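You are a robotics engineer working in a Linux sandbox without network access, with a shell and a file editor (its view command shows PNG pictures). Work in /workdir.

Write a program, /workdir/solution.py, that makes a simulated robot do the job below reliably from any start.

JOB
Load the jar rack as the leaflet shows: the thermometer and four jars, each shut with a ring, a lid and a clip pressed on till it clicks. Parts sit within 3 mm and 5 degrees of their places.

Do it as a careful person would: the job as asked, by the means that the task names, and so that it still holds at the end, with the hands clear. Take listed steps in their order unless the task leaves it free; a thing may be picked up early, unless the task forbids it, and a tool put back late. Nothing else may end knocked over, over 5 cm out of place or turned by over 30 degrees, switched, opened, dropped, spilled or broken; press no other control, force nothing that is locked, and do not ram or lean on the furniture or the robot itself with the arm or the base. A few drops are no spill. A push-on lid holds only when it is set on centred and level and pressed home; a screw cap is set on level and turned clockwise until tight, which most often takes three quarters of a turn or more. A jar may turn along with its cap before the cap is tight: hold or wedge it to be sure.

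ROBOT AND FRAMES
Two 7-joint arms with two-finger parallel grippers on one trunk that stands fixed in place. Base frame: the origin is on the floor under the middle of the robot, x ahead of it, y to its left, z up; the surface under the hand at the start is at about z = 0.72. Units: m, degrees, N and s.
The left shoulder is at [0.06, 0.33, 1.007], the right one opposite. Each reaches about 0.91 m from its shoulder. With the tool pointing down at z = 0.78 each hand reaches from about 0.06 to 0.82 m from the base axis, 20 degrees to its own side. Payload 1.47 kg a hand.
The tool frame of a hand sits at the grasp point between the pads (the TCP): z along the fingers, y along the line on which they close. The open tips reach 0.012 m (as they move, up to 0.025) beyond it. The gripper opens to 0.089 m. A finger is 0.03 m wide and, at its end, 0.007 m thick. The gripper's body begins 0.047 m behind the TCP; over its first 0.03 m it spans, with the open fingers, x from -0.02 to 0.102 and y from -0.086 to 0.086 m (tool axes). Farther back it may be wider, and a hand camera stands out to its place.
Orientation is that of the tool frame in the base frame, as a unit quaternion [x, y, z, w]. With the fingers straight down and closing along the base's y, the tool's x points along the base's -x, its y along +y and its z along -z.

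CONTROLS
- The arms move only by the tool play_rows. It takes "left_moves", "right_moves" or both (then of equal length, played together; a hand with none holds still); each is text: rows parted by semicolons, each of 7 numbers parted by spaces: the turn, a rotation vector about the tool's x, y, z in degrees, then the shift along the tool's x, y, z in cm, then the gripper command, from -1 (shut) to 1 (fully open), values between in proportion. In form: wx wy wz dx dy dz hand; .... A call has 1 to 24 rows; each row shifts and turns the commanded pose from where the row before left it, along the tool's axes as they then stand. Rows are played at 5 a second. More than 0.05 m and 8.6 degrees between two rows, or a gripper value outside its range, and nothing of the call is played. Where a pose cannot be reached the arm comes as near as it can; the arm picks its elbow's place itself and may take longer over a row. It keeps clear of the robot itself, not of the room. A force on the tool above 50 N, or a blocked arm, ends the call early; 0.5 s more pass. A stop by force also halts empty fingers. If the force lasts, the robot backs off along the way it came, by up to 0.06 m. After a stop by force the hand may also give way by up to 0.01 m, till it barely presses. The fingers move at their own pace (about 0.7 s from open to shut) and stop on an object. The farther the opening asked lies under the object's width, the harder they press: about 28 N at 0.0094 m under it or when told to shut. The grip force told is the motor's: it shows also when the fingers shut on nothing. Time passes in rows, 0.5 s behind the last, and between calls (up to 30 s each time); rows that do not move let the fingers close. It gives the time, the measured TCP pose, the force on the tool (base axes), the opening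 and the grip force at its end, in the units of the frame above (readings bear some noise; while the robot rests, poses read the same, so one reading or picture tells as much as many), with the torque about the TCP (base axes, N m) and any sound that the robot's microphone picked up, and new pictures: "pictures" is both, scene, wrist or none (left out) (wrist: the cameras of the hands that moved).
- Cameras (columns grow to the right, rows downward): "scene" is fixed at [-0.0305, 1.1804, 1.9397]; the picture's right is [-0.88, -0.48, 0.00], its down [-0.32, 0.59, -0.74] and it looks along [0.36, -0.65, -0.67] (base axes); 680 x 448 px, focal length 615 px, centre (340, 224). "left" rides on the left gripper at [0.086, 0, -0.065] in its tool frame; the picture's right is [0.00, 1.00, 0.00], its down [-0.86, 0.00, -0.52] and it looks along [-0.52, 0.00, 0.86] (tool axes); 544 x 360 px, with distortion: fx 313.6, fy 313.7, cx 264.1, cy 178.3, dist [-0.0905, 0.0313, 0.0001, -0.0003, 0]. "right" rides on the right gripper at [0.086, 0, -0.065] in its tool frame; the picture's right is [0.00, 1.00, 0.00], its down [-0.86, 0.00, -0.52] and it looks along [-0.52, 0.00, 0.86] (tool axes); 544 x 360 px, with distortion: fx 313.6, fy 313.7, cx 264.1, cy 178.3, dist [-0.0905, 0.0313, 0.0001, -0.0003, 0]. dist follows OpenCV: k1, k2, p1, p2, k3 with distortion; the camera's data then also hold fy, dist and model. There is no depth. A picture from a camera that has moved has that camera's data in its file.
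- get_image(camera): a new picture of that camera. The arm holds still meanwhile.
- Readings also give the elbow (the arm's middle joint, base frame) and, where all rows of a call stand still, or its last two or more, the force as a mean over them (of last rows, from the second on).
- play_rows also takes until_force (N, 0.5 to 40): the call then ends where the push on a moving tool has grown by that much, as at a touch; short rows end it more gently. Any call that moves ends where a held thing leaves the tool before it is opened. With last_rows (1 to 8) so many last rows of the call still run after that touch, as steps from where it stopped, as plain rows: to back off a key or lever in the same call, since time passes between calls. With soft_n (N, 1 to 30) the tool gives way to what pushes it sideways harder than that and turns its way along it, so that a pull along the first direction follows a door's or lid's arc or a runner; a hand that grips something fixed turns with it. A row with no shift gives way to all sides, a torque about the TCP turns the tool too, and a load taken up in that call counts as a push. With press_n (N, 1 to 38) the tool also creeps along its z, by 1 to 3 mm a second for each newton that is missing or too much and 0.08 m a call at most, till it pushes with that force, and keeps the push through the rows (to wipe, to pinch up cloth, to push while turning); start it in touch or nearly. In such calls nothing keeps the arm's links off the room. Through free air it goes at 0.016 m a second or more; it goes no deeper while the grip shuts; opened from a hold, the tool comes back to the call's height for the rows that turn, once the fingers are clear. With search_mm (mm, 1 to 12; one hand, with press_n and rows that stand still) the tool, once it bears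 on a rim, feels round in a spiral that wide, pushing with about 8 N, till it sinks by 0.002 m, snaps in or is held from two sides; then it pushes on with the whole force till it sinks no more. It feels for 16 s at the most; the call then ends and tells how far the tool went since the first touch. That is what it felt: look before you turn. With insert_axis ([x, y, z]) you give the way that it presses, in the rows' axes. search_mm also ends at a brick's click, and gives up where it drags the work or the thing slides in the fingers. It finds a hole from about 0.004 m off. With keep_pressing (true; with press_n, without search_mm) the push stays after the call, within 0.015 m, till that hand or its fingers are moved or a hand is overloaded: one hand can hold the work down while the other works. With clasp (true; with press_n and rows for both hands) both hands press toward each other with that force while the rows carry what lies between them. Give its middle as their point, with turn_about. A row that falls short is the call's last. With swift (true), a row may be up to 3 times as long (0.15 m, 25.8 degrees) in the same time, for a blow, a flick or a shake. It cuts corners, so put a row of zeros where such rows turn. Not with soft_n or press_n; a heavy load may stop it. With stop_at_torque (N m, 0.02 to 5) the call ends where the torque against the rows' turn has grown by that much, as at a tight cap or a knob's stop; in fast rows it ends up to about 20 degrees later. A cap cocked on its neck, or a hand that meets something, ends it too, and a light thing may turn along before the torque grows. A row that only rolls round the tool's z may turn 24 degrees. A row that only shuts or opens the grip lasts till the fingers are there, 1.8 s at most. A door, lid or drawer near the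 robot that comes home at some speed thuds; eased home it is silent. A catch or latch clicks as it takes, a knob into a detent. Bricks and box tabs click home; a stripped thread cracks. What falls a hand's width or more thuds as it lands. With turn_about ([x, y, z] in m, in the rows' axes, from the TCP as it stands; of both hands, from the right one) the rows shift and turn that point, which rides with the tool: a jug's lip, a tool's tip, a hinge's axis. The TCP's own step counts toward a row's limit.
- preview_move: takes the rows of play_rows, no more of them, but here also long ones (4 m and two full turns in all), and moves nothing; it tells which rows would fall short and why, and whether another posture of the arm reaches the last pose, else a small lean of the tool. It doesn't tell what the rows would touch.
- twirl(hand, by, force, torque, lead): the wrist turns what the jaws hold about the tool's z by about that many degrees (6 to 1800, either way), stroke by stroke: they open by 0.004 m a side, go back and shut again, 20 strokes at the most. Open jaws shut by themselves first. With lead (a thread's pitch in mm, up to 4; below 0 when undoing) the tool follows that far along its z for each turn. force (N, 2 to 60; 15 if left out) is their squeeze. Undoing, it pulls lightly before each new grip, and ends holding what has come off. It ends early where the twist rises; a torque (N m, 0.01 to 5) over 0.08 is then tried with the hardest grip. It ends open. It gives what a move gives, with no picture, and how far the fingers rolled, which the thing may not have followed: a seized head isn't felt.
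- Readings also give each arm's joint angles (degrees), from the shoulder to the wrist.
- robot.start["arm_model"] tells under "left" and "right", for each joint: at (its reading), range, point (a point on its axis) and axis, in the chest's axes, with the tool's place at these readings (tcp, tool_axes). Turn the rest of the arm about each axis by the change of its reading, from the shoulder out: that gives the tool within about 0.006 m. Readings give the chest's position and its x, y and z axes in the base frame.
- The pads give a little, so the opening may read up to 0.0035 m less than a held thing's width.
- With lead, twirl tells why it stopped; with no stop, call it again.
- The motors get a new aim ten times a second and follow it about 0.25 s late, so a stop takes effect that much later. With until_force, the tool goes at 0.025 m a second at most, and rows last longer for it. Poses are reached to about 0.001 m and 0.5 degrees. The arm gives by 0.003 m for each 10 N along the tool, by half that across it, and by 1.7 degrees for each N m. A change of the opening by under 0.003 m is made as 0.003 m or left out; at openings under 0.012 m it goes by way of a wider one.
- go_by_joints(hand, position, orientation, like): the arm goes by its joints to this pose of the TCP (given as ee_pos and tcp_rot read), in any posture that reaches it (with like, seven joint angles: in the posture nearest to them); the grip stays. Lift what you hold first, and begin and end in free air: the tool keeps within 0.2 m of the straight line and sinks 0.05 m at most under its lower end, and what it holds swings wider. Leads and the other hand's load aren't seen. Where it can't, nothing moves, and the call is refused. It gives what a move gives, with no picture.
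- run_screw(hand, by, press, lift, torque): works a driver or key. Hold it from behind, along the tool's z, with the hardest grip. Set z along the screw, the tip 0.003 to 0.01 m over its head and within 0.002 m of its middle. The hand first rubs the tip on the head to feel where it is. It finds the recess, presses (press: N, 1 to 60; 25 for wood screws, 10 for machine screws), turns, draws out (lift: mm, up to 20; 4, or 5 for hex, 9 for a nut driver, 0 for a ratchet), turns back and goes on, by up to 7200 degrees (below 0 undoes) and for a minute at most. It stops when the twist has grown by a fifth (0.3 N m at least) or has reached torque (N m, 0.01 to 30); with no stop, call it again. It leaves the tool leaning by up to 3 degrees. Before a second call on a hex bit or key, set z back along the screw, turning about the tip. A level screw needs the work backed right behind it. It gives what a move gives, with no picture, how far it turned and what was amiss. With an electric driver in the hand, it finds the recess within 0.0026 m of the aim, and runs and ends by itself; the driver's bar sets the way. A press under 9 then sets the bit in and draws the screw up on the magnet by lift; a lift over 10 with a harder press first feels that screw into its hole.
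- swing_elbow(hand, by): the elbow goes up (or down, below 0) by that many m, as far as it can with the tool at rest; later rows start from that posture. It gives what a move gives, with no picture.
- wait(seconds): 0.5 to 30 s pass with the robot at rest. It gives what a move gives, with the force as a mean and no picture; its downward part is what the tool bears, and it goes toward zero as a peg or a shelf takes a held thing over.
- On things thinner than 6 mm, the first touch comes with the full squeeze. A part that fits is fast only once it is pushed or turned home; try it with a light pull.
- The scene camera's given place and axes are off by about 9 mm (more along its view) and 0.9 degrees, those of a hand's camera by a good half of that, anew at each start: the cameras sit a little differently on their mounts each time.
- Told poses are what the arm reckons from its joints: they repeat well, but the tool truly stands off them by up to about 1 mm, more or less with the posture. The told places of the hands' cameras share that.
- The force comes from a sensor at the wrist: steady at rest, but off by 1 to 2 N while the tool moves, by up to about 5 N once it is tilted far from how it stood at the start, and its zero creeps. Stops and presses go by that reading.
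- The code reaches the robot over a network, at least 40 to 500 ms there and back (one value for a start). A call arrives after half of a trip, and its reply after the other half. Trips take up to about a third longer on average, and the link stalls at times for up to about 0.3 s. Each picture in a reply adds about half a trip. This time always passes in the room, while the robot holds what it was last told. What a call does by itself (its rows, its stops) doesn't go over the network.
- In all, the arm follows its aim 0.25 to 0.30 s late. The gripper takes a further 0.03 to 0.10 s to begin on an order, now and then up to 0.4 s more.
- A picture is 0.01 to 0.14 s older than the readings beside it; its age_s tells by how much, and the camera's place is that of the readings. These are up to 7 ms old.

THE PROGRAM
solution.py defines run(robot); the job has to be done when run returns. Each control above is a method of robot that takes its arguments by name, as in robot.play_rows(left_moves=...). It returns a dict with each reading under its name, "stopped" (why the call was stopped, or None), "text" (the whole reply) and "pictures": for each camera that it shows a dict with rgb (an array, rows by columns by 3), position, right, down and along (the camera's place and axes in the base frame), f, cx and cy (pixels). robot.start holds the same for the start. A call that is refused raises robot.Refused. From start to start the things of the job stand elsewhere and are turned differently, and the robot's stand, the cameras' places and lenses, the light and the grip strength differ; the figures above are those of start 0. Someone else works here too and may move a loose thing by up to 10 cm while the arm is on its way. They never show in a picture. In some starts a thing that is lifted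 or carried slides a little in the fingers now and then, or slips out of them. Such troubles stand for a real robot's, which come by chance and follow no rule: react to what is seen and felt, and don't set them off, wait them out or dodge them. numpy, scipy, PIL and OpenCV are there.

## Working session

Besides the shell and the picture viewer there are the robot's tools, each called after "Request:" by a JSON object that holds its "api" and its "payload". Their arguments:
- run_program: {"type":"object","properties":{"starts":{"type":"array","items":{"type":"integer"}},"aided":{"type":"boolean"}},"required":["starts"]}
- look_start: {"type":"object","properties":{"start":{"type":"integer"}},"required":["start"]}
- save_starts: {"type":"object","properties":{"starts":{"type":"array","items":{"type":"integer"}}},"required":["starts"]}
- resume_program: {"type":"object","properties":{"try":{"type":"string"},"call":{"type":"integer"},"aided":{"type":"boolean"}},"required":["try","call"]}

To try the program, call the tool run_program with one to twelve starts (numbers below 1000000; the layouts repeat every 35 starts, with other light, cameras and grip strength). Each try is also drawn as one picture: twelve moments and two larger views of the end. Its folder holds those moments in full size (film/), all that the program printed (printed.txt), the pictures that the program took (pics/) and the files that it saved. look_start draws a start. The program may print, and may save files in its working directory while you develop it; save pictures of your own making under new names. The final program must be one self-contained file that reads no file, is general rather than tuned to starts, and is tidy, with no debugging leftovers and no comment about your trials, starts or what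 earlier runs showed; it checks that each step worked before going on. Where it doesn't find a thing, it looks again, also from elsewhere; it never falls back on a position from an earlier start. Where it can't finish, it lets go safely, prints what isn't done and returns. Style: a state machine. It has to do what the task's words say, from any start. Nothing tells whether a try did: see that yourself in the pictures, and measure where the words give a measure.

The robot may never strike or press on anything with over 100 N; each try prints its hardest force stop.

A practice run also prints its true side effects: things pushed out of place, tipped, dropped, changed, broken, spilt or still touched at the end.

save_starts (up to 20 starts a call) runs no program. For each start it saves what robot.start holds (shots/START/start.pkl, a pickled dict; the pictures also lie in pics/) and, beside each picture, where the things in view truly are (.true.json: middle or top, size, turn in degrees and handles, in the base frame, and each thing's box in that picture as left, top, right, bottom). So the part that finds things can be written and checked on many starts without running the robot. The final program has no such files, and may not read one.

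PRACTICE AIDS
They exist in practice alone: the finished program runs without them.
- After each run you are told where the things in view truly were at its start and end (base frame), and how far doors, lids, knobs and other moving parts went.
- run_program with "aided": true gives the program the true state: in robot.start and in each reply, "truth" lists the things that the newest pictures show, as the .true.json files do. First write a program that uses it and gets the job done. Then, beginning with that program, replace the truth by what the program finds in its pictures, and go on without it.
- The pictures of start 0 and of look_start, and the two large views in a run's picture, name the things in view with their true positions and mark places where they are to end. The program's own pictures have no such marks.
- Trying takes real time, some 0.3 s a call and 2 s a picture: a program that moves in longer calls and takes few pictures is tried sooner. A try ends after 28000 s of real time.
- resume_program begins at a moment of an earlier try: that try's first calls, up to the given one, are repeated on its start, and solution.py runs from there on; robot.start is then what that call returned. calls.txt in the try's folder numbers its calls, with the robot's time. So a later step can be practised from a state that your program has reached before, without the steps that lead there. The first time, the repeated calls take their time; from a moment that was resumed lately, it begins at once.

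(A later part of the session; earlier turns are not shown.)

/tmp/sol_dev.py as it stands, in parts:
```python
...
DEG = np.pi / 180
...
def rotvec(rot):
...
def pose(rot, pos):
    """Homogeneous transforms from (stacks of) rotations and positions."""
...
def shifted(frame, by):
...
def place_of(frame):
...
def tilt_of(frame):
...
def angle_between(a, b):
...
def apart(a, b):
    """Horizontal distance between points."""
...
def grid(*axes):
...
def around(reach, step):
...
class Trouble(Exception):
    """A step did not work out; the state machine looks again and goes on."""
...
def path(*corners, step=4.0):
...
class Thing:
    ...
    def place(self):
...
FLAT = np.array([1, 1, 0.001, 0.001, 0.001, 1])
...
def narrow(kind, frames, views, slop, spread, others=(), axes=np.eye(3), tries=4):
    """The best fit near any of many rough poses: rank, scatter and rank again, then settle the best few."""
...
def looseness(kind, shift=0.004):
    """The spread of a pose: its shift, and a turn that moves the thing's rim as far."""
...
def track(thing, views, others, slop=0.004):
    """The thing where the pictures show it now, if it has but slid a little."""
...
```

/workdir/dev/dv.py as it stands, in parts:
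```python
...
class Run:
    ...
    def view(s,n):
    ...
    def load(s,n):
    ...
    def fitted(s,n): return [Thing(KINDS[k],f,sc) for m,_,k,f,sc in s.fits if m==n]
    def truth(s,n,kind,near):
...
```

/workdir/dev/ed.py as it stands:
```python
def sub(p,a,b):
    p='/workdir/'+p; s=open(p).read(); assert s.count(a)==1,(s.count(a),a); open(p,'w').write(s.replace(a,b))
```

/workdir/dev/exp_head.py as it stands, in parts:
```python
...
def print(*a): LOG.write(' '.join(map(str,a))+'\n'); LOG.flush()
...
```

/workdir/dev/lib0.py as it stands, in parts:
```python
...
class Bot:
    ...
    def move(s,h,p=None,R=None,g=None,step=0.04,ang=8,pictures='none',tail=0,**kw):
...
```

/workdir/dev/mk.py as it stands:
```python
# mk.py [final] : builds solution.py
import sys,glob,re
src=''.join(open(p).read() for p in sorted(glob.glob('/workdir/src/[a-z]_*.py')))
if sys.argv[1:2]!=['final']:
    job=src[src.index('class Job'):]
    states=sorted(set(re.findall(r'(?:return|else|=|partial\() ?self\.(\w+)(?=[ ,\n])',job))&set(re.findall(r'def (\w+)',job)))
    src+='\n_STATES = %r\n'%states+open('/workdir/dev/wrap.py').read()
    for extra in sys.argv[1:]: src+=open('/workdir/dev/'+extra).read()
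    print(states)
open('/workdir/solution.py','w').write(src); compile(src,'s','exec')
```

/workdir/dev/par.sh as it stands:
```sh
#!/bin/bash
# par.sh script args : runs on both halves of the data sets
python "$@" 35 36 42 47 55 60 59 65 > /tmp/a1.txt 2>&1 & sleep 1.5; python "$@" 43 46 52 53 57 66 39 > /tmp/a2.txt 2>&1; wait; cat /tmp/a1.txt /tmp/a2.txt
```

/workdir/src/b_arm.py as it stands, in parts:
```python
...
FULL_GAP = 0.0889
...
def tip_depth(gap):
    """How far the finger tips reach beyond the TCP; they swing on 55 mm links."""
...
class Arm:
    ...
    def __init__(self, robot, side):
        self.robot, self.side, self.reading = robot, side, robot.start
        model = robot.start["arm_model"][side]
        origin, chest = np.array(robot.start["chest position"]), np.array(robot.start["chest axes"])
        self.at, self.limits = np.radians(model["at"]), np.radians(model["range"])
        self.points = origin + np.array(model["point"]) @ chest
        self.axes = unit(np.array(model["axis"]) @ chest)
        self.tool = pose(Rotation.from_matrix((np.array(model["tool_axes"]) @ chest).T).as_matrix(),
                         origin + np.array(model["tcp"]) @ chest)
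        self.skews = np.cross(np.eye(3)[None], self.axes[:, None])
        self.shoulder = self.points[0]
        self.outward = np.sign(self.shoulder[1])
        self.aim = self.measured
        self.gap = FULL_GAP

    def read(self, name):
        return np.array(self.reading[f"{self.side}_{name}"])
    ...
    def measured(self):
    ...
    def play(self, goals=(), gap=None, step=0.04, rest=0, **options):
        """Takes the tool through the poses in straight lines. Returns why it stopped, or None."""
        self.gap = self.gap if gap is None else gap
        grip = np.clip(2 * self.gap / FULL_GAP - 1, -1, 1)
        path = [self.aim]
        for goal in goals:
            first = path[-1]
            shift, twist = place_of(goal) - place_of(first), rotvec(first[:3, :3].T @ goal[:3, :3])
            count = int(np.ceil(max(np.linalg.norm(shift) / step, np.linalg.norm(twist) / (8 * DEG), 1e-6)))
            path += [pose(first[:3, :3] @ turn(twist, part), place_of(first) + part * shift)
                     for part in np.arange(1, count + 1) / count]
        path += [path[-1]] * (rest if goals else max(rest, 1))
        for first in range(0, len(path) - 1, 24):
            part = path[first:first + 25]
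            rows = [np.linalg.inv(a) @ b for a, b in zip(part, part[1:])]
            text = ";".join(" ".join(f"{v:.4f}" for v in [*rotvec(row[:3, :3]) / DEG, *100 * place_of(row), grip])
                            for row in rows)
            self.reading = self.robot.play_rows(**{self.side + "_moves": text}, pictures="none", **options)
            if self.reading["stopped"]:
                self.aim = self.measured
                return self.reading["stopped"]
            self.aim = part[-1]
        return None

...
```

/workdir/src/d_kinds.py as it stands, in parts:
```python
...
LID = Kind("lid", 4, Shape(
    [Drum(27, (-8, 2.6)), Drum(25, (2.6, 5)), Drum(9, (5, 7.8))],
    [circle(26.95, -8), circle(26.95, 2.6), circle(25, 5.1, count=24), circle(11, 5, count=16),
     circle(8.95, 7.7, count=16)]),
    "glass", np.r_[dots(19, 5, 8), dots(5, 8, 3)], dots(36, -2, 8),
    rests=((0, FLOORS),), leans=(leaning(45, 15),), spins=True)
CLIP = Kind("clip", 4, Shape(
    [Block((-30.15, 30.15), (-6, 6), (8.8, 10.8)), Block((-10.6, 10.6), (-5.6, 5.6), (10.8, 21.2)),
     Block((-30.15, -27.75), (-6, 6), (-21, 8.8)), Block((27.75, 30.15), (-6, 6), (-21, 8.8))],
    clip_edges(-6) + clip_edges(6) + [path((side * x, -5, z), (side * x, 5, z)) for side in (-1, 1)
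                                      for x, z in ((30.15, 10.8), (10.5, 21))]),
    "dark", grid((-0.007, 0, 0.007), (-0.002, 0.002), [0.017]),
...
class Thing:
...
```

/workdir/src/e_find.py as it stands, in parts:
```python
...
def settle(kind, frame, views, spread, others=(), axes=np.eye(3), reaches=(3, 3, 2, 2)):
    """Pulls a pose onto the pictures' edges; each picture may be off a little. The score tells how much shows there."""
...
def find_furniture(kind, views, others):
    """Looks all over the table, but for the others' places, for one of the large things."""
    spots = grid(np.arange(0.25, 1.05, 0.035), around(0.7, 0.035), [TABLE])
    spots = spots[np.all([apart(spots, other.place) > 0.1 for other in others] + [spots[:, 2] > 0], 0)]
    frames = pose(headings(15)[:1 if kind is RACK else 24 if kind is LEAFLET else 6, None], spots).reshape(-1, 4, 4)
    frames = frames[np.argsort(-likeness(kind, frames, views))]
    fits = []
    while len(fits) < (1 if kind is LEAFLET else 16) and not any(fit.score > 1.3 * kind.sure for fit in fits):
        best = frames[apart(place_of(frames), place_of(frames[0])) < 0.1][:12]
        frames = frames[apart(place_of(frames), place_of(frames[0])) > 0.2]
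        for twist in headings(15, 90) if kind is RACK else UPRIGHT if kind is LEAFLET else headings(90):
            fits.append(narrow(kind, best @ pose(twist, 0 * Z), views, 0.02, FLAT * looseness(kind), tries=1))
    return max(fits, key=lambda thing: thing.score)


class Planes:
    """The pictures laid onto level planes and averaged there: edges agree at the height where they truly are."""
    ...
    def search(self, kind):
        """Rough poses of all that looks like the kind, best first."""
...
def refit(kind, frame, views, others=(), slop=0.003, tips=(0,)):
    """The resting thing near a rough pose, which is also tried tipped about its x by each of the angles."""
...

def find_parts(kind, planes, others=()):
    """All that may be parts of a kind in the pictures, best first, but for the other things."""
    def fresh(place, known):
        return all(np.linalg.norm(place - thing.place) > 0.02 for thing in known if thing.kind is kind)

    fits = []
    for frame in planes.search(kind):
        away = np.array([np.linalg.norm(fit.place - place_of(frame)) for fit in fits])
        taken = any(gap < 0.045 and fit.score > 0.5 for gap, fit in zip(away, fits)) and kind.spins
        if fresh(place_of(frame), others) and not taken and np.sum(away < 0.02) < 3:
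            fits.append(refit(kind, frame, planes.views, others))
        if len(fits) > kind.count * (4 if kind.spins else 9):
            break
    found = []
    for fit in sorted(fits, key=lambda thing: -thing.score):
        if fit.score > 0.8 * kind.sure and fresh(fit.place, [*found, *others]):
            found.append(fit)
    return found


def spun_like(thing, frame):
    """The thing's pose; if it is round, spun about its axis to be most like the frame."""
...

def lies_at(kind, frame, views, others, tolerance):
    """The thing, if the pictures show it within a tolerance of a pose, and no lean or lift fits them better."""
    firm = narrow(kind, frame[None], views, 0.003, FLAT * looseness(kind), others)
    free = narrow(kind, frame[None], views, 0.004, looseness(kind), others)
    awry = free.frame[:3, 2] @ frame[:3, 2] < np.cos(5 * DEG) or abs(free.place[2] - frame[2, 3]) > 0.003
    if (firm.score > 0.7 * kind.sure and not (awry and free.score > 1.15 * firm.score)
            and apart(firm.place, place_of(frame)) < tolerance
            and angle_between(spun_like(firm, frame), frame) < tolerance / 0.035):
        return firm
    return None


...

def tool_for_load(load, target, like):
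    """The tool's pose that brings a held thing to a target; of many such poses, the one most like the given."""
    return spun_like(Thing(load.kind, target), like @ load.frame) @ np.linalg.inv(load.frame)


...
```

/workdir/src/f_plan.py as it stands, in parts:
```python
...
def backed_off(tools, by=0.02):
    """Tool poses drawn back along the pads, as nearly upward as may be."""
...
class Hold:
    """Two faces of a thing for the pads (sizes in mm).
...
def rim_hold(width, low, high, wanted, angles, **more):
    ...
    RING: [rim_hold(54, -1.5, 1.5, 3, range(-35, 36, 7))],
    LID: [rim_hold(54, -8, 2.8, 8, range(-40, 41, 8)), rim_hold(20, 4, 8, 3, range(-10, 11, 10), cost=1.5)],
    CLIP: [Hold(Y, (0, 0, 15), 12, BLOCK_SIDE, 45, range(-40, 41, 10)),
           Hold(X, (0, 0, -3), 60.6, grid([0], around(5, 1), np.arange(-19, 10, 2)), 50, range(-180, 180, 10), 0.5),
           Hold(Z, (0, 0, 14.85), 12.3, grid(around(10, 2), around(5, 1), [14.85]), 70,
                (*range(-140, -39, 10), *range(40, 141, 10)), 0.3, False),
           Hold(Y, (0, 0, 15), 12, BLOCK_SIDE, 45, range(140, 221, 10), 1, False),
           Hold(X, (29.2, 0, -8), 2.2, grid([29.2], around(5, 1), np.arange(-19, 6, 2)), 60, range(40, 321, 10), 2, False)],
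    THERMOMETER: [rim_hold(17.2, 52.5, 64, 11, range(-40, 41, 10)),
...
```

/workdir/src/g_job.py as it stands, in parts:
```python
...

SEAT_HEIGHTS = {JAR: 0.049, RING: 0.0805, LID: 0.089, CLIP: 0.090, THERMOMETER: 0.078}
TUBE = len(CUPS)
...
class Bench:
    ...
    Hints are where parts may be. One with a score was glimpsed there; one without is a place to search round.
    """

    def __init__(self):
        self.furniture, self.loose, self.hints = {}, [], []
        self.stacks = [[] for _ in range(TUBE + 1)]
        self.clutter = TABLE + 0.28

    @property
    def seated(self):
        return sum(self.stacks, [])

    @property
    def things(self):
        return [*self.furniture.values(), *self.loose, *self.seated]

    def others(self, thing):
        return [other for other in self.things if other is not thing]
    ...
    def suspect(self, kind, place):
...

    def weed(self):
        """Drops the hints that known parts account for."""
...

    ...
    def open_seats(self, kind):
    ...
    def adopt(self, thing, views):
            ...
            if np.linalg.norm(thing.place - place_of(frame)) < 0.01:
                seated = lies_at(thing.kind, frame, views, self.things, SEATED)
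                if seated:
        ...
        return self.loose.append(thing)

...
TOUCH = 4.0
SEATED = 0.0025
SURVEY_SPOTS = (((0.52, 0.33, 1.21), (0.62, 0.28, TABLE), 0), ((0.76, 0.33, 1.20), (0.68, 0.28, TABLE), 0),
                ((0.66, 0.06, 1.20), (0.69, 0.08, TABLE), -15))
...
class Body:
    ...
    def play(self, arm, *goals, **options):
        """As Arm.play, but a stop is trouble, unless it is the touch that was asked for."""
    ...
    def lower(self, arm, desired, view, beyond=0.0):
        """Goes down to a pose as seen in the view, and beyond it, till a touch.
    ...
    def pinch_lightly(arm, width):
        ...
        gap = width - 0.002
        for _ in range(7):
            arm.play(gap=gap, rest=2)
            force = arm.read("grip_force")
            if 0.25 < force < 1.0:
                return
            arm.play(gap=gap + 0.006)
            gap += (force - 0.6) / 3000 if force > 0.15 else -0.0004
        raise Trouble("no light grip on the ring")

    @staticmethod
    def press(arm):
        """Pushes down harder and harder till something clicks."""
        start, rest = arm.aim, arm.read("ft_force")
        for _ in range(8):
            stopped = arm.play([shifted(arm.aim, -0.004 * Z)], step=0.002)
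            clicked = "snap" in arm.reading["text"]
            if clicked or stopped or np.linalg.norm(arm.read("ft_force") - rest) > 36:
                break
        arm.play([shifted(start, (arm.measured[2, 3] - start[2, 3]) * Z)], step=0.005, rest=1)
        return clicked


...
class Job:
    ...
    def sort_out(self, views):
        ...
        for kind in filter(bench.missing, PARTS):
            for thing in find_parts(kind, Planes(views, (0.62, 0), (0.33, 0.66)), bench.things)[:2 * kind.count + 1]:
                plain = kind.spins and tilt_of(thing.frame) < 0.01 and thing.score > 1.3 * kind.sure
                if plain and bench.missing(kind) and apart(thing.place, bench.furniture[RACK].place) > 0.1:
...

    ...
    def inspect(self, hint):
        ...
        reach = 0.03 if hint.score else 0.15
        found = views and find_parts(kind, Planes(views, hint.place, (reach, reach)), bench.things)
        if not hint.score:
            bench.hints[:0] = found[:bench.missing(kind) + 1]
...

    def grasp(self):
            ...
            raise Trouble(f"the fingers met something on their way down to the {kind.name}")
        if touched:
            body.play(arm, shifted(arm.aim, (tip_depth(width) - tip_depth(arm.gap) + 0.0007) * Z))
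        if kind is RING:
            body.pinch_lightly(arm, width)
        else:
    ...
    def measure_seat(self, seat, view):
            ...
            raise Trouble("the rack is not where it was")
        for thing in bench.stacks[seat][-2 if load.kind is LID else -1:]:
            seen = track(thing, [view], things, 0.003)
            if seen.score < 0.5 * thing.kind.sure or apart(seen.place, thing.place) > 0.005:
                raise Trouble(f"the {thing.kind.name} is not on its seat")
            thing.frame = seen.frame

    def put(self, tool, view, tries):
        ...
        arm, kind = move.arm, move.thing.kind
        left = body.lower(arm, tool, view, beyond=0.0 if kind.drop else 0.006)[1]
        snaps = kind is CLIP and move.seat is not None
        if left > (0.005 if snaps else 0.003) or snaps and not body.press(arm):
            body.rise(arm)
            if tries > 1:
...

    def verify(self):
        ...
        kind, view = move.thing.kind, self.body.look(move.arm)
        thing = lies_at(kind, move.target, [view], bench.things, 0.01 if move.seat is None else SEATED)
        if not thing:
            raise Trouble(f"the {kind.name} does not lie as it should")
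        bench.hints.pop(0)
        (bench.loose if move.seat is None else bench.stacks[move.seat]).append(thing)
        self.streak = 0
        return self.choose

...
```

View /workdir/out/a.png

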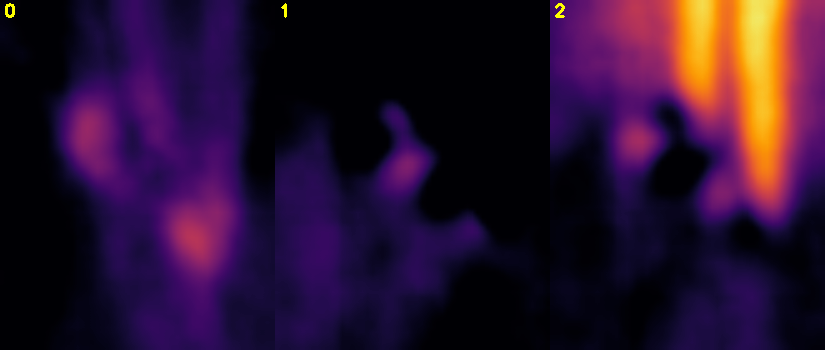

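```bash
cd /workdir && python - <<'E'
import sys; sys.path.insert(0,'dev')
from ed import sub
sub('src/d_kinds.py','''[path((side * x, -5, z), (side * x, 5, z)) for side in (-1, 1)
                                      for x, z in ((30.15, 10.8), (10.5, 21))]),''','''[path((side * x, -5, z), (side * x, 5, z), step=3.3) for side in (-1, 1)
                                      for x, z in ((30.15, 10.8), (10.5, 21), (29.7, -20.8), (25.4, -16.2))]),''')
E
dev/r <<'E'
r=Run('020_start35')
for n in sorted(r.pics):
    l=r.load(n); v=r.view(n)
    if l and l.kind is CLIP and r.fitted(n):
        kind=CLIP; frame, axes = v.tool @ l.frame, v.tool[:3, :3]
        a,b=(narrow(kind, frame[None], [v], slop, looseness(kind) * freedom, axes=axes) for slop, freedom in ((0.003, (1, 0.1, 1, 0.001, 0.001, 0.001)), (0.006, (1, 0.1, 1, 0.1, 1, 0.1))))
        tr=r.truth(n,CLIP,a.place); ok=np.linalg.norm(tr['centre']-a.place)<.01
        print(n,'%.0f'%(1000*v.gap),*['| %.2f %s rot%s'%(t.score,1000*place_of(np.linalg.inv(v.tool)@t.frame),rotvec(axes.T@t.frame[:3,:3]@frame[:3,:3].T@axes)/DEG) for t in (a,b)],*( (1000*(a.place-tr['centre']),1000*(b.place-tr['centre']),tr['tilt']) if ok else ()))
v=r.view(308); T=r.things(308); f=pose(T[0].frame[:3,:3],(.6905,-.053,.810))
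for sp in FLAT,1: t=narrow(CLIP,f[None],[v],.003,sp*looseness(CLIP),T); print(t.score,t.place*1000,tilt_of(t.frame)/DEG)
lid=[t for t in T if t.kind is LID and apart(t.place,place_of(f))<.01][0]
for z in (.809,.810):
    lid.frame[2,3]=z; t=track(lid,[v],T+[Thing(CLIP,f)]); print('lid',t.score,t.place*1000)
print(v.eye*1000)
E
```

```text
297 60 | 0.52 [-13.7   0.2  15.5] rot[ 0.  0. -0.] | 0.71 [-14.1   0.1  16. ] rot[-0.8  3.   1.1] [-0.3  0.2 -1.4] [ 0.3  0.1 -1.7] 1
327 60 | 0.66 [10.4  0.1 13.7] rot[ 0. -0. -0.] | 0.68 [11.9  0.2 10.6] rot[ 0.8 -3.3  0.3]
332 60 | 0.67 [10.3  0.1 13.7] rot[ 0. -0.  0.] | 0.73 [12.2  0.5 10.2] rot[ 0.5 -3.5  0.1]
359 60 | 0.53 [ 7.6  0.1 22. ] rot[-0. -0.  0.] | 0.56 [ 7.3  0.1 20.3] rot[ 0.6 -5.  -0.7]
361 60 | 0.52 [ 4.6  0.3 24.1] rot[ 0. -0.  0.] | 0.54 [ 7.1  0.1 21.9] rot[-1.1  2.5 -0.1]
377 12 | 0.43 [-1.2  0.2 36.9] rot[-0. -0.  0.] | 0.48 [ 0.  -0.1 40.6] rot[-0.9 -9.2  0.7]
379 12 | 0.50 [ 0.7  0.  40.2] rot[-0.  0. -0.] | 0.47 [ 1.4 -0.2 40.8] rot[ 0.3 -3.2  0.6]
384 12 | 0.54 [ 1.   0.1 40. ] rot[-0.  0. -0.] | 0.53 [ 1.2  0.2 39.8] rot[-0.1  0.4 -0.2]
416 12 | 0.50 [-4.8 -0.1 39.4] rot[-0. -0.  0.] | 0.56 [-4.9 -0.1 39.5] rot[-0.2  2.5 -0.2]
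418 12 | 0.57 [-5.  -0.1 39.8] rot[-0. -0. -0.] | 0.61 [-4.4 -0.4 39.3] rot[ 0.5 -1.5  0.7]
423 12 | 0.59 [-4.4 -0.5 39.1] rot[-0.  0. -0.] | 0.57 [-4.4 -0.6 39.1] rot[ 0.2 -0.3  0.3]
458 60 | 0.62 [-0.7  0.  19.2] rot[-0.  0.  0.] | 0.63 [-2.  -0.3 21.6] rot[-1.2  6.  -0.5]
460 60 | 0.59 [-1.7  0.3 20.8] rot[-0. -0.  0.] | 0.58 [-2.   0.3 21.5] rot[ 0.   2.1 -0.1]
465 60 | 0.60 [-1.7  0.3 20.9] rot[-0.  0.  0.] | 0.58 [-1.9  0.3 21.8] rot[-0.2  3.  -0.1]
506 60 | 0.66 [-1.8 -0.  19.7] rot[ 0. -0.  0.] | 0.66 [-1.9 -0.1 19.5] rot[ 0.3 -1.  -0.7]
508 60 | 0.56 [-3.5 -0.3 24.1] rot[-0. -0. -0.] | 0.58 [-3.1 -0.1 23.8] rot[-0.3 -0.2 -0. ]
555 60 | 0.68 [-9.7  0.  21.7] rot[-0. -0. -0.] | 0.69 [-9.7  0.  21.7] rot[ 0.3 -1.   0. ]
589 60 | 0.62 [-9.7  0.1 21.5] rot[-0.  0.  0.] | 0.67 [-9.4  0.1 21.3] rot[-0.3 -1.   0.9]
0.5491557117835532 [688.6 -53.6 810. ] 0.028854905115797438
0.6078954359555357 [690.2 -53.6 808.9] 1.3329601975314536
lid 0.2175335823173085 [682. -53. 809.]
lid 0.22389678900215526 [680.6 -51.4 810. ]
[559.8 -43.  887.6]
```

```bash
cd /workdir && for s in 35 36 42 43; do dev/lg 020_start$s | grep -B8 'no light' | grep gap | cut -c1-110; echo; done; dev/lg 020_start36 0 1000 'look|find_parts|INSPECT|rack|F \[' | awk '/MOVE jar.*t87/{p=1} p' | head -32 | cut -c1-140
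```

```text
 #138 [537.7 374.9 760.6] F [-0.1 0.2 -0.1] gap 74.2/74.00 0.00N
 #139 [537.5 374.9 760.5] F [0. 0.2 0.1] gap 54.0/52.00 5.00N
 #143 [537.5 374.9 760.6] F [0. 0. 0.1] gap 54.0/53.34 2.60N
 #149 [537.5 374.9 760.6] F [0.2 0.1 0.1] gap 54.0/53.20 1.90N

 #162 [536.3 298.7 760.9] F [-0.1 -0.1 0.1] gap 73.6/74.00 0.00N
 #163 [536.5 298.4 763.4] F [-2.3 -0.3 3.8] gap 52.4/52.00 1.80N
 #165 [536.5 298.3 763.9] F [-0.1 -0.2 0.5] gap 52.4/52.40 1.00N

 #147 [766.9 -233.7 763.8] F [0.5 0.2 0.] gap 74.0/74.00 0.10N
 #148 [766.8 -233.8 763.7] F [0.6 0.2 -0.1] gap 53.2/52.00 2.70N
 #152 [766.8 -233.8 763.7] F [0.5 0.1 -0.1] gap 53.2/52.30 2.40N
 #160 [766.8 -233.8 763.7] F [0.3 0.1 -0.1] gap 53.2/52.23 2.50N


 MOVE jar 0.50 (815.3 329.1 745.8) t87.3 ERR [0.3 -0.9 -0.2] t87 y-76.0 left hold 1 23>23 seat None [428. 214.5 745.8] t87 held [5.9 0. 23.6
GRASP #87
 jar 0.44 (815.7 329.1 745.8) t87.3 ERR [0.7 -0.9 -0.2] t87 y-76.0
 left -4.8
CARRY #94
 jar 0.41 (427.7 213.4 818.9) t87.4 ERR [-0.3 -0.6 -1.1] t88 y162.0
 jar 0.41 (427.8 213.4 818.5) t87.3 ERR [-0.2 -0.6 -1.5] t88 y162.0
 load [6.7 0.3 20.2] change [0.8 0.3 -3.3] [-0. 0. 0.]
PUT #96
 left -1.1 touch
VERIFY #101
 jar 0.40 (429.3 214.2 745.8) t87.3 ERR [0.3 -0.8 -0.2] t87 y164.0
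 jar 0.40 (429.6 212.9 747.5) t85.7 ERR [0.6 -2.1 1.5] t87 y164.0
 MOVE jar 0.40 (429.3 214.2 745.8) t87.3 ERR [0.3 -0.8 -0.2] t87 y164.0 right hold 1 47>-40 seat 0 [640.4 15.6 769.] t0 held [-5.3 0. 17.4] 
GRASP #102
 jar 0.32 (426.5 215.8 745.8) t87.3 ERR [-2.5 0.8 -0.2] t87 y164.0
 left -0.2
CARRY #112
 jar 0.47 (640.6 17.0 839.3) t0.2 ERR [-1.4 1. 0.3] t1 y102.0
 jar 0.49 (641.3 15.2 840.8) t8.7 ERR [-0.7 -0.8 1.8] t1 y102.0
 load [-6. -0.3 17.5] change [-0.8 -0.3 0.2] [0. -0. -0.]
PUT #114
 left -0.4 touch
VERIFY #119
 jar 0.51 (638.6 17.6 769.0) t0.0 ERR [-1.4 1.6 0.] t0 y102.0
 jar 0.56 (638.7 16.6 769.5) t0.4 ERR [-1.3 0.6 0.5] t0 y102.0
 MOVE ring 0.76 (536.3 424.8 740.5) t0.0 ERR [-0.7 -0.2 0.5] t0 y-90.0 left hold 0 0>0 seat 3 [563.4 112.9 800.5] t0 held [-0. 0. 20.] cost 
GRASP #120
 ring 0.77 (537.5 424.2 740.5) t0.0 ERR [0.5 -0.8 0.5] t0 y-90.0
 left 0.2
CARRY #131
 ring 0.63 (563.7 112.5 873.4) t0.4 ERR [0.7 -1.5 -0.6] t1 y-125.0
```

```bash
cd /workdir && dev/lg 020_start36 155 200 | cut -c1-150 | head -30; sed -n 163,167p runs/020_start36/calls.txt | cut -c1-250
```

```text
VERIFY #156
 #157 look left [12 27 24 96 -12 60 -58]
 ring 0.67 (555.6 25.3 800.5) t0.0 ERR [0.6 -0.7 0.5] t0 y-137.0
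 ring 0.69 (555.6 25.7 799.7) t1.0 ERR [0.6 -0.3 -0.3] t0 y-137.0
 MOVE ring 0.74 (536.4 298.8 740.5) t0.0 ERR [-0.6 -0.2 0.5] t0 y-90.0 left hold 0 0>0 seat 2 [649.8 99.3 800.5] t0 held [-0. 0. 20.] cost 2.1
GRASP #157
 #159 look left [-6 13 9 125 -3 42 -39]
 ring 0.78 (537.5 298.0 740.5) t0.0 ERR [0.5 -1. 0.5] t0 y-90.0
 #162 [536.3 298.7 760.9] F [-0.1 -0.1 0.1] gap 73.6/74.00 0.00N
 left -0.4
 #163 [536.5 298.4 763.4] F [-2.3 -0.3 3.8] gap 52.4/52.00 1.80N
 #165 [536.5 298.3 763.9] F [-0.1 -0.2 0.5] gap 52.4/52.40 1.00N
 TROUBLE no light grip on the ring
RECOVER #176
INSPECT #179
 #181 look left [-2 14 9 112 -2 53 -22]
 #183 look left [-11 14 -1 116 23 52 15]
 find_parts ring 0.52 (540.8 301.0 740.2) t8.9 ERR [-0.2 0. -0.8] t9 y-89.0
INSPECT #183
 #185 look left [0 14 4 121 -1 44 4]
 #187 look left [-4 6 0 137 28 30 42]
 find_parts ring 0.58 (541.0 301.3 740.4) t9.2 ERR [0. 0.3 -0.6] t9 y-89.0
 refit ring 0.59 (541.0 301.3 740.4) t9.2 ERR [0. 0.3 -0.6] t9 y-89.0
 MOVE ring 0.77 (536.4 361.9 740.5) t0.0 ERR [-0.6 -0.1 0.5] t0 y-90.0 left hold 0 0>0 seat 2 [649.8 99.3 800.5] t0 held [-0. 0. 20.] cost 2.1
GRASP #187
 #189 look left [-8 13 5 125 -1 42 -53]
 ring 0.78 (537.4 361.4 740.5) t0.0 ERR [0.4 -0.6 0.5] t0 y-90.0
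 #192 [536.7 361.4 761.] F [-0.2 -0.2 0.] gap 74.1/74.00 0.00N
 left -0.2
 #193 [536.8 361.4 761.] F [-0.2 -0.1 0.] gap 53.6/52.00 4.60N
163 396.1 s play_rows
164 397.4 s play_rows
165 398.6 s play_rows
166 399.7 s play_rows
167 401.0 s play_rows
```

```bash
cd /workdir && python - <<'E'
import sys,re; sys.path.insert(0,'dev')
from ed import sub
f='src/e_find.py'
s=open(f).read()
a=s.index('def lies_at('); b=s.index('def tool_for_load(')
s=s[:a]+'''def lies_at(kind, frame, views, others, tolerance=0.004):
    """The thing, if the pictures show it within a tolerance of a pose, and no lean or lift fits them better."""
    firm = narrow(kind, frame[None], views, 0.003, FLAT * looseness(kind), others)
    free = narrow(kind, frame[None], views, 0.004, looseness(kind), others)
    for fit in firm, free:
        if (fit.score > max(0.7 * kind.sure, free.score / 1.12) and abs(fit.place[2] - frame[2, 3]) < 0.003
                and apart(fit.place, place_of(frame)) < tolerance
                and angle_between(spun_like(fit, frame), frame) < tolerance / 0.045):
            return Thing(kind, pose(firm.frame[:3, :3], (*fit.place[:2], frame[2, 3])), fit.score)
    return None


def measure_load(load, view):
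    """Where a held thing is in the tool's frame. It may have slid or turned between the pads, but seldom has."""
    kind, frame, axes = load.kind, view.tool @ load.frame, view.tool[:3, :3]
    sliding, turning = (looseness(kind) * (1, 0.1, 1, 0.1, share, 0.1) for share in (0.1, 1))
    fits = {1.0: settle(kind, frame, [view], sliding * (0.2, 1, 0.2, 1, 1, 1), axes=axes),
            1.1: narrow(kind, frame[None], [view], 0.004, sliding, axes=axes),
            1.25: narrow(kind, frame[None], [view], 0.006, turning, axes=axes)}
    best = fits[max(fits, key=lambda doubt: fits[doubt].score / doubt)]
    if best.score < 0.6 * kind.sure:
        return None
    return Thing(kind, np.linalg.inv(view.tool) @ spun_like(best, frame), best.score)


'''+s[b:]
open(f,'w').write(s)
sub(f,'''def find_parts(kind, planes, others=()):
    """All that may be parts of a kind in the pictures, best first, but for the other things."""''','''def find_parts(kind, planes, others=(), seats=()):
    """All that may be parts of a kind on the floors or the seats, best first, but for the other things."""''')
sub(f,'''    fits = []
    for frame in planes.search(kind):''','''    fits = [refit(kind, frame, planes.views, others, slop) for frame in seats for slop in (0.002, 0.006)]
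    for frame in planes.search(kind):''')
sub(f,"if len(fits) > kind.count * (4 if kind.spins else 9):","if len(fits) > 2 * len(seats) + kind.count * (4 if kind.spins else 9):")

f='src/b_arm.py'
sub(f,'''        self.gap = FULL_GAP

''','''        self.gap, self.clicks = FULL_GAP, 0

''')
sub(f,'''            if self.reading["stopped"]:
                self.aim = self.measured
''','''            self.clicks += "snap" in self.reading["text"]
            if self.reading["stopped"]:
                self.aim = self.measured
''')

f='src/g_job.py'
sub(f,"LID: 0.089, CLIP: 0.090,","LID: 0.0897, CLIP: 0.0893,")
sub(f,"SEATED = 0.0025\n","")
sub(f,"lies_at(thing.kind, frame, views, self.things, SEATED)","lies_at(thing.kind, frame, views, self.things)")
sub(f,'''        for _ in range(7):
            arm.play(gap=gap, rest=2)
            force = arm.read("grip_force")
            if 0.25 < force < 1.0:
                return
            arm.play(gap=gap + 0.006)
            gap += (force - 0.6) / 3000 if force > 0.15 else -0.0004
''','''        for attempt in range(14):
            arm.play(gap=gap, rest=2)
            force = arm.read("grip_force")
            if 0.25 < force < 1.05:
                return
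            arm.play(gap=gap + 0.006)
            gap += min((force - 0.6) / 3000, 0.0003 if attempt else 0.002) if force > 1 else -0.00015
''')
sub(f,'''    def press(arm):
        """Pushes down harder and harder till something clicks."""
        start, rest = arm.aim, arm.read("ft_force")
        for _ in range(8):
            stopped = arm.play([shifted(arm.aim, -0.004 * Z)], step=0.002)
            clicked = "snap" in arm.reading["text"]
            if clicked or stopped or np.linalg.norm(arm.read("ft_force") - rest) > 36:
                break
        arm.play([shifted(start, (arm.measured[2, 3] - start[2, 3]) * Z)], step=0.005, rest=1)
        return clicked
''','''    def press(arm):
        """Pushes down harder and harder till something clicks, and eases off again."""
        start, rest = arm.aim, arm.read("ft_force")
        for _ in range(9):
            if arm.clicks or np.linalg.norm(arm.read("ft_force") - rest) > 36:
                break
            if arm.play([shifted(arm.aim, -0.004 * Z)], step=0.002):
                break
        arm.play([shifted(start, (arm.measured[2, 3] - start[2, 3]) * Z)], step=0.005, rest=1)
''')
sub(f,'''            for thing in find_parts(kind, Planes(views, (0.62, 0), (0.33, 0.66)), bench.things)[:2 * kind.count + 1]:
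''','''            found = find_parts(kind, Planes(views, (0.62, 0), (0.33, 0.66)), bench.things, bench.seats_near(kind))
            for thing in found[:2 * kind.count + 1]:
''')
sub(f,'''    @property
    def due(self):''','''    def seats_near(self, kind, place=None, reach=np.inf):
        return [frame for frame in self.open_seats(kind).values()
                if place is None or apart(place_of(frame), place) < reach]

    @property
    def due(self):''')
sub(f,'''        found = views and find_parts(kind, Planes(views, hint.place, (reach, reach)), bench.things)
''','''        seats = bench.seats_near(kind, hint.place, reach)
        found = views and find_parts(kind, Planes(views, hint.place, (reach, reach)), bench.things, seats)
''')
sub(f,'''        if touched:
            body.play(arm, shifted(arm.aim, (tip_depth(width) - tip_depth(arm.gap) + 0.0007) * Z))
''','''        if touched or tight:
            body.play(arm, backed_off(arm.aim, tip_depth(width) - tip_depth(arm.gap) + 0.0007 if touched else -left))
''')
sub(f,'''        for thing in bench.stacks[seat][-2 if load.kind is LID else -1:]:
            seen = track(thing, [view], things, 0.003)
            if seen.score < 0.5 * thing.kind.sure or apart(seen.place, thing.place) > 0.005:
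                raise Trouble(f"the {thing.kind.name} is not on its seat")
            thing.frame = seen.frame
''','''        stack = bench.stacks[seat]
        for thing in stack[-2 if load.kind is LID else -1:]:
            seen = track(thing, [view], things, 0.003)
            if seen.score > 0.6 * thing.kind.sure and apart(seen.place, thing.place) < 0.005:
                thing.frame = seen.frame
            elif thing is stack[-1]:
                self.failures.append(self.move.target @ self.move.grip)
                bench.doubt(stack.pop())
                raise Trouble(f"the {thing.kind.name} is not to be seen on its seat")
''')
sub(f,'''    def weed(self):''','''    def doubt(self, thing):
        """Asks for a close look at a thing's place, and then for a search round it."""
        self.suspect(thing.kind, thing.place)
        self.hints.insert(0, Thing(thing.kind, thing.frame, thing.kind.sure))

    def weed(self):''')
sub(f,'''        left = body.lower(arm, tool, view, beyond=0.0 if kind.drop else 0.006)[1]
        snaps = kind is CLIP and move.seat is not None
        if left > (0.005 if snaps else 0.003) or snaps and not body.press(arm):
''','''        arm.clicks, snaps = 0, kind is CLIP and move.seat is not None
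        home = body.lower(arm, tool, view, beyond=0.0 if kind.drop else 0.007)[1] < (0.007 if snaps else 0.004)
        if home and snaps:
            body.press(arm)
        if not (arm.clicks if snaps else home):
''')
sub(f,'''        thing = lies_at(kind, move.target, [view], bench.things, 0.01 if move.seat is None else SEATED)
        if not thing:
            raise Trouble(f"the {kind.name} does not lie as it should")
        bench.hints.pop(0)
        (bench.loose if move.seat is None else bench.stacks[move.seat]).append(thing)
''','''        thing = lies_at(kind, move.target, [view], bench.things, 0.01 if move.seat is None else 0.004)
        bench.hints.pop(0)
        if not thing and not (kind is CLIP and move.arm.clicks):
            bench.doubt(Thing(kind, move.target))
            raise Trouble(f"the {kind.name} does not lie as it should")
        (bench.loose if move.seat is None else bench.stacks[move.seat]).append(thing or Thing(kind, move.target))
''')
f='src/f_plan.py'
sub(f,"LID: [rim_hold(54, -8, 2.8, 8, range(-40, 41, 8)), rim_hold(20, 4, 8, 3, range(-10, 11, 10), cost=1.5)],","LID: [rim_hold(54, -8, 2.6, 8, range(-40, 41, 8))],")
sub(f,"Hold(X, (0, 0, -3), 60.6,","Hold(X, (0, 0, -3), 60.3,")
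sub(f,"Hold(Z, (0, 0, 14.85), 12.3, grid(around(10, 2), around(5, 1), [14.85])","Hold(Z, (0, 0, 15), 12.4, grid(around(10, 2), around(5, 1), [15])")
sub(f,"Hold(X, (29.2, 0, -8), 2.2, grid([29.2], around(5, 1), np.arange(-19, 6, 2)), 60, range(40, 321, 10), 2, False)","Hold(X, (28.95, 0, -5), 2.4, grid([29], around(5, 1), np.arange(-14, 6, 2)), 60, range(40, 321, 10), 2, False)")
E
cat dev/t10.py | head -40; dev/lg 020_start36 0 2000 'look|find_parts|INSPECT|rack|F \[' | grep -E -A3 'MOVE lid|TROUBLE' | grep -E 'MOVE|TROUBLE' | cut -c1-160
```

```text
from pv import *
KN={k.name:k for k in FURNITURE+PARTS}
SEAT={JAR:.049,RING:.0805,LID:.089,CLIP:.090,THERMOMETER:.078}
for s in map(int,sys.argv[2:]):
    th,cl=pickle.load(open(f'/tmp/scene_{s}.pkl','rb')); things=[Thing(KN[n],f) for n,f in th]; rack=things[0]
    rb=Stub(s%35); arms=[Arm(rb,x) for x in('left','right')]; out=[]; t0=time.time(); done=[]
    R=max(rack.frame[:3,:3]@headings(90),key=lambda r:r[1,0])
    for k in PARTS:
        seats={i:pose(R,apply(rack.frame,np.r_[c/1000,SEAT[k]][None])[0]) for i,c in enumerate(CUPS if k.count==4 else CUPS[:1]*0)}; out.append(k.name[:4])
        if k.name[0] not in sys.argv[1]:
            for t,f in zip([t for t in things if t.kind is k],seats.values()): t.frame=f
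            out.pop(); continue
        for n in range(14):
            loose=[t for t in things if t.kind is k and t not in done]
            if not loose: break
            m=plan_move(loose,seats,arms,lambda x:Ground(cl,[t for t in things if t is not x]),())
            if m is None: out.append('NOWAY%s'%[(t.place*1000).round().tolist() for t in loose]); break
            tl=lambda f:round(np.arccos(np.clip(-(f@m.grip)[2,2],-1,1))/DEG*np.sign((f@m.grip)[2,0]+1e-6))
            out.append('%s%d:%d>%d%s(%.1f)'%(m.arm.side[0],HOLDS[k].index(m.hold),tl(m.source),tl(m.target),'' if m.seat is not None else 'st%d'%round(tilt_of(m.target)/DEG),m.cost))
            m.thing.frame=m.target
            if m.seat is not None: done.append(m.thing); del seats[m.seat]
    print(s,'%.0fs'%(time.time()-t0),' '.join(out),flush=True)
 TROUBLE no light grip on the ring
 MOVE ring 0.77 (536.4 361.9 740.5) t0.0 ERR [-0.6 -0.1 0.5] t0 y-90.0 left hold 0 0>0 seat 2 [649.8 99.3 800.5] t0 held [-0. 0. 20.] cost 2.1
 MOVE lid 0.54 (500.5 -184.5 737.0) t0.0 ERR [-1.5 0.5 -0.] t0 y-62.0 left hold 0 0>0 seat 3 [565.3 110.9 809.] t0 held [-0. 0. 17.4] cost 2.1
 MOVE lid 0.45 (574.2 -122.1 737.0) t0.0 ERR [-0.8 0.9 0.] t0 y-89.0 right hold 0 0>0 seat 1 [556.3 25.4 809.] t0 held [-0. 0. 17.4] cost 2.1
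 TROUBLE the lid does not lie as it should
 MOVE lid 0.51 (733.9 -118.0 737.0) t0.0 right hold 0 8>8 seat 1 [554.4 26.8 809.] t0 held [0.4 0. 19.4] cost 2.4
 TROUBLE the jar is not on its seat
 MOVE lid 0.66 (734.5 -117.0 737.0) t0.0 ERR [-1.5 1. -0.] t0 y109.0 right hold 0 8>8 seat 1 [554. 27.1 809.] t0 held [0.4 0. 19.4] cost 2.4
 TROUBLE the jar is not on its seat
 MOVE lid 0.66 (734.6 -116.8 737.0) t0.0 ERR [-1.4 1.2 -0.] t0 y114.0 right hold 0 16>16 seat 2 [647. 102.5 809.] t0 held [-7.3 0. 19.5] cost 2.6
 MOVE lid 0.59 (765.2 -262.7 734.1) t13.1 ERR [-0.8 1.3 0.1] t14 y-8.0 right hold 0 11>24 seat 0 [638.8 17.1 809.] t0 held [-10.9 0. 19.6] cost 2.7
```

```bash
cd /workdir && python dev/mk.py && dev/par.sh dev/t10.py l 2>&1 | cut -c1-170
```

```text
['carry', 'choose', 'comb', 'finish', 'grasp', 'inspect', 'put', 'recover', 'sort_out', 'survey', 'verify']
35 4s lid l0:8>8(2.6) r0:8>8(2.5) r0:0>0(2.2) r0:0>0(2.2)
36 4s lid l0:0>0(2.2) l0:0>0(2.3) r0:8>8(2.5) r0:11>24(2.8)
42 3s lid l0:32>32(3.0) l0:40>40(4.2) l0:0>-16(2.7) l0:24>24(2.9)
47 5s lid r0:0>0(2.2) r0:8>8(2.5) r0:0>0(2.2) r0:0>0(2.2)
55 5s lid l0:0>0(2.4) r0:0>0(2.2) r0:11>0(2.4) r0:5>-8(2.5)
60 4s lid l0:0>0(2.2) l0:0>0(2.2) l0:8>8(2.5) l0:16>16(2.7)
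59 4s lid r0:16>16(2.8) l0:-23>-40(3.1) l0:16>16(2.7) l0:8>8(2.5)
65 4s lid l0:4>16(2.7) r0:16>16(2.7) l0:16>16(2.7) l0:32>32(3.1)
43 5s lid l0:8>8(2.5) r0:0>0(2.2) r0:8>8(2.5) l0:24>24(2.9)
46 4s lid l0:-19>0(2.3) l0:8>8(2.5) r0:16>16(2.7) r0:8>8(2.5)
52 4s lid l0:8>8(2.5) l0:8>8(2.5) r0:15>24(2.9) r0:8>8(2.5)
53 5s lid r0:0>0(2.4) r0:8>8(2.6) r0:0>0(2.2) r0:4>-8(2.5)
57 5s lid r0:0>0(2.2) r0:0>0(2.2) r0:0>0(2.2) r0:7>-8(2.5)
66 4s lid l0:0>0(2.4) r0:0>0(2.2) r0:0>0(2.2) r0:0>0(2.3)
39 4s lid l0:8>8(2.6) r0:8>8(2.5) r0:0>0(2.2) r0:0>0(2.2)
```

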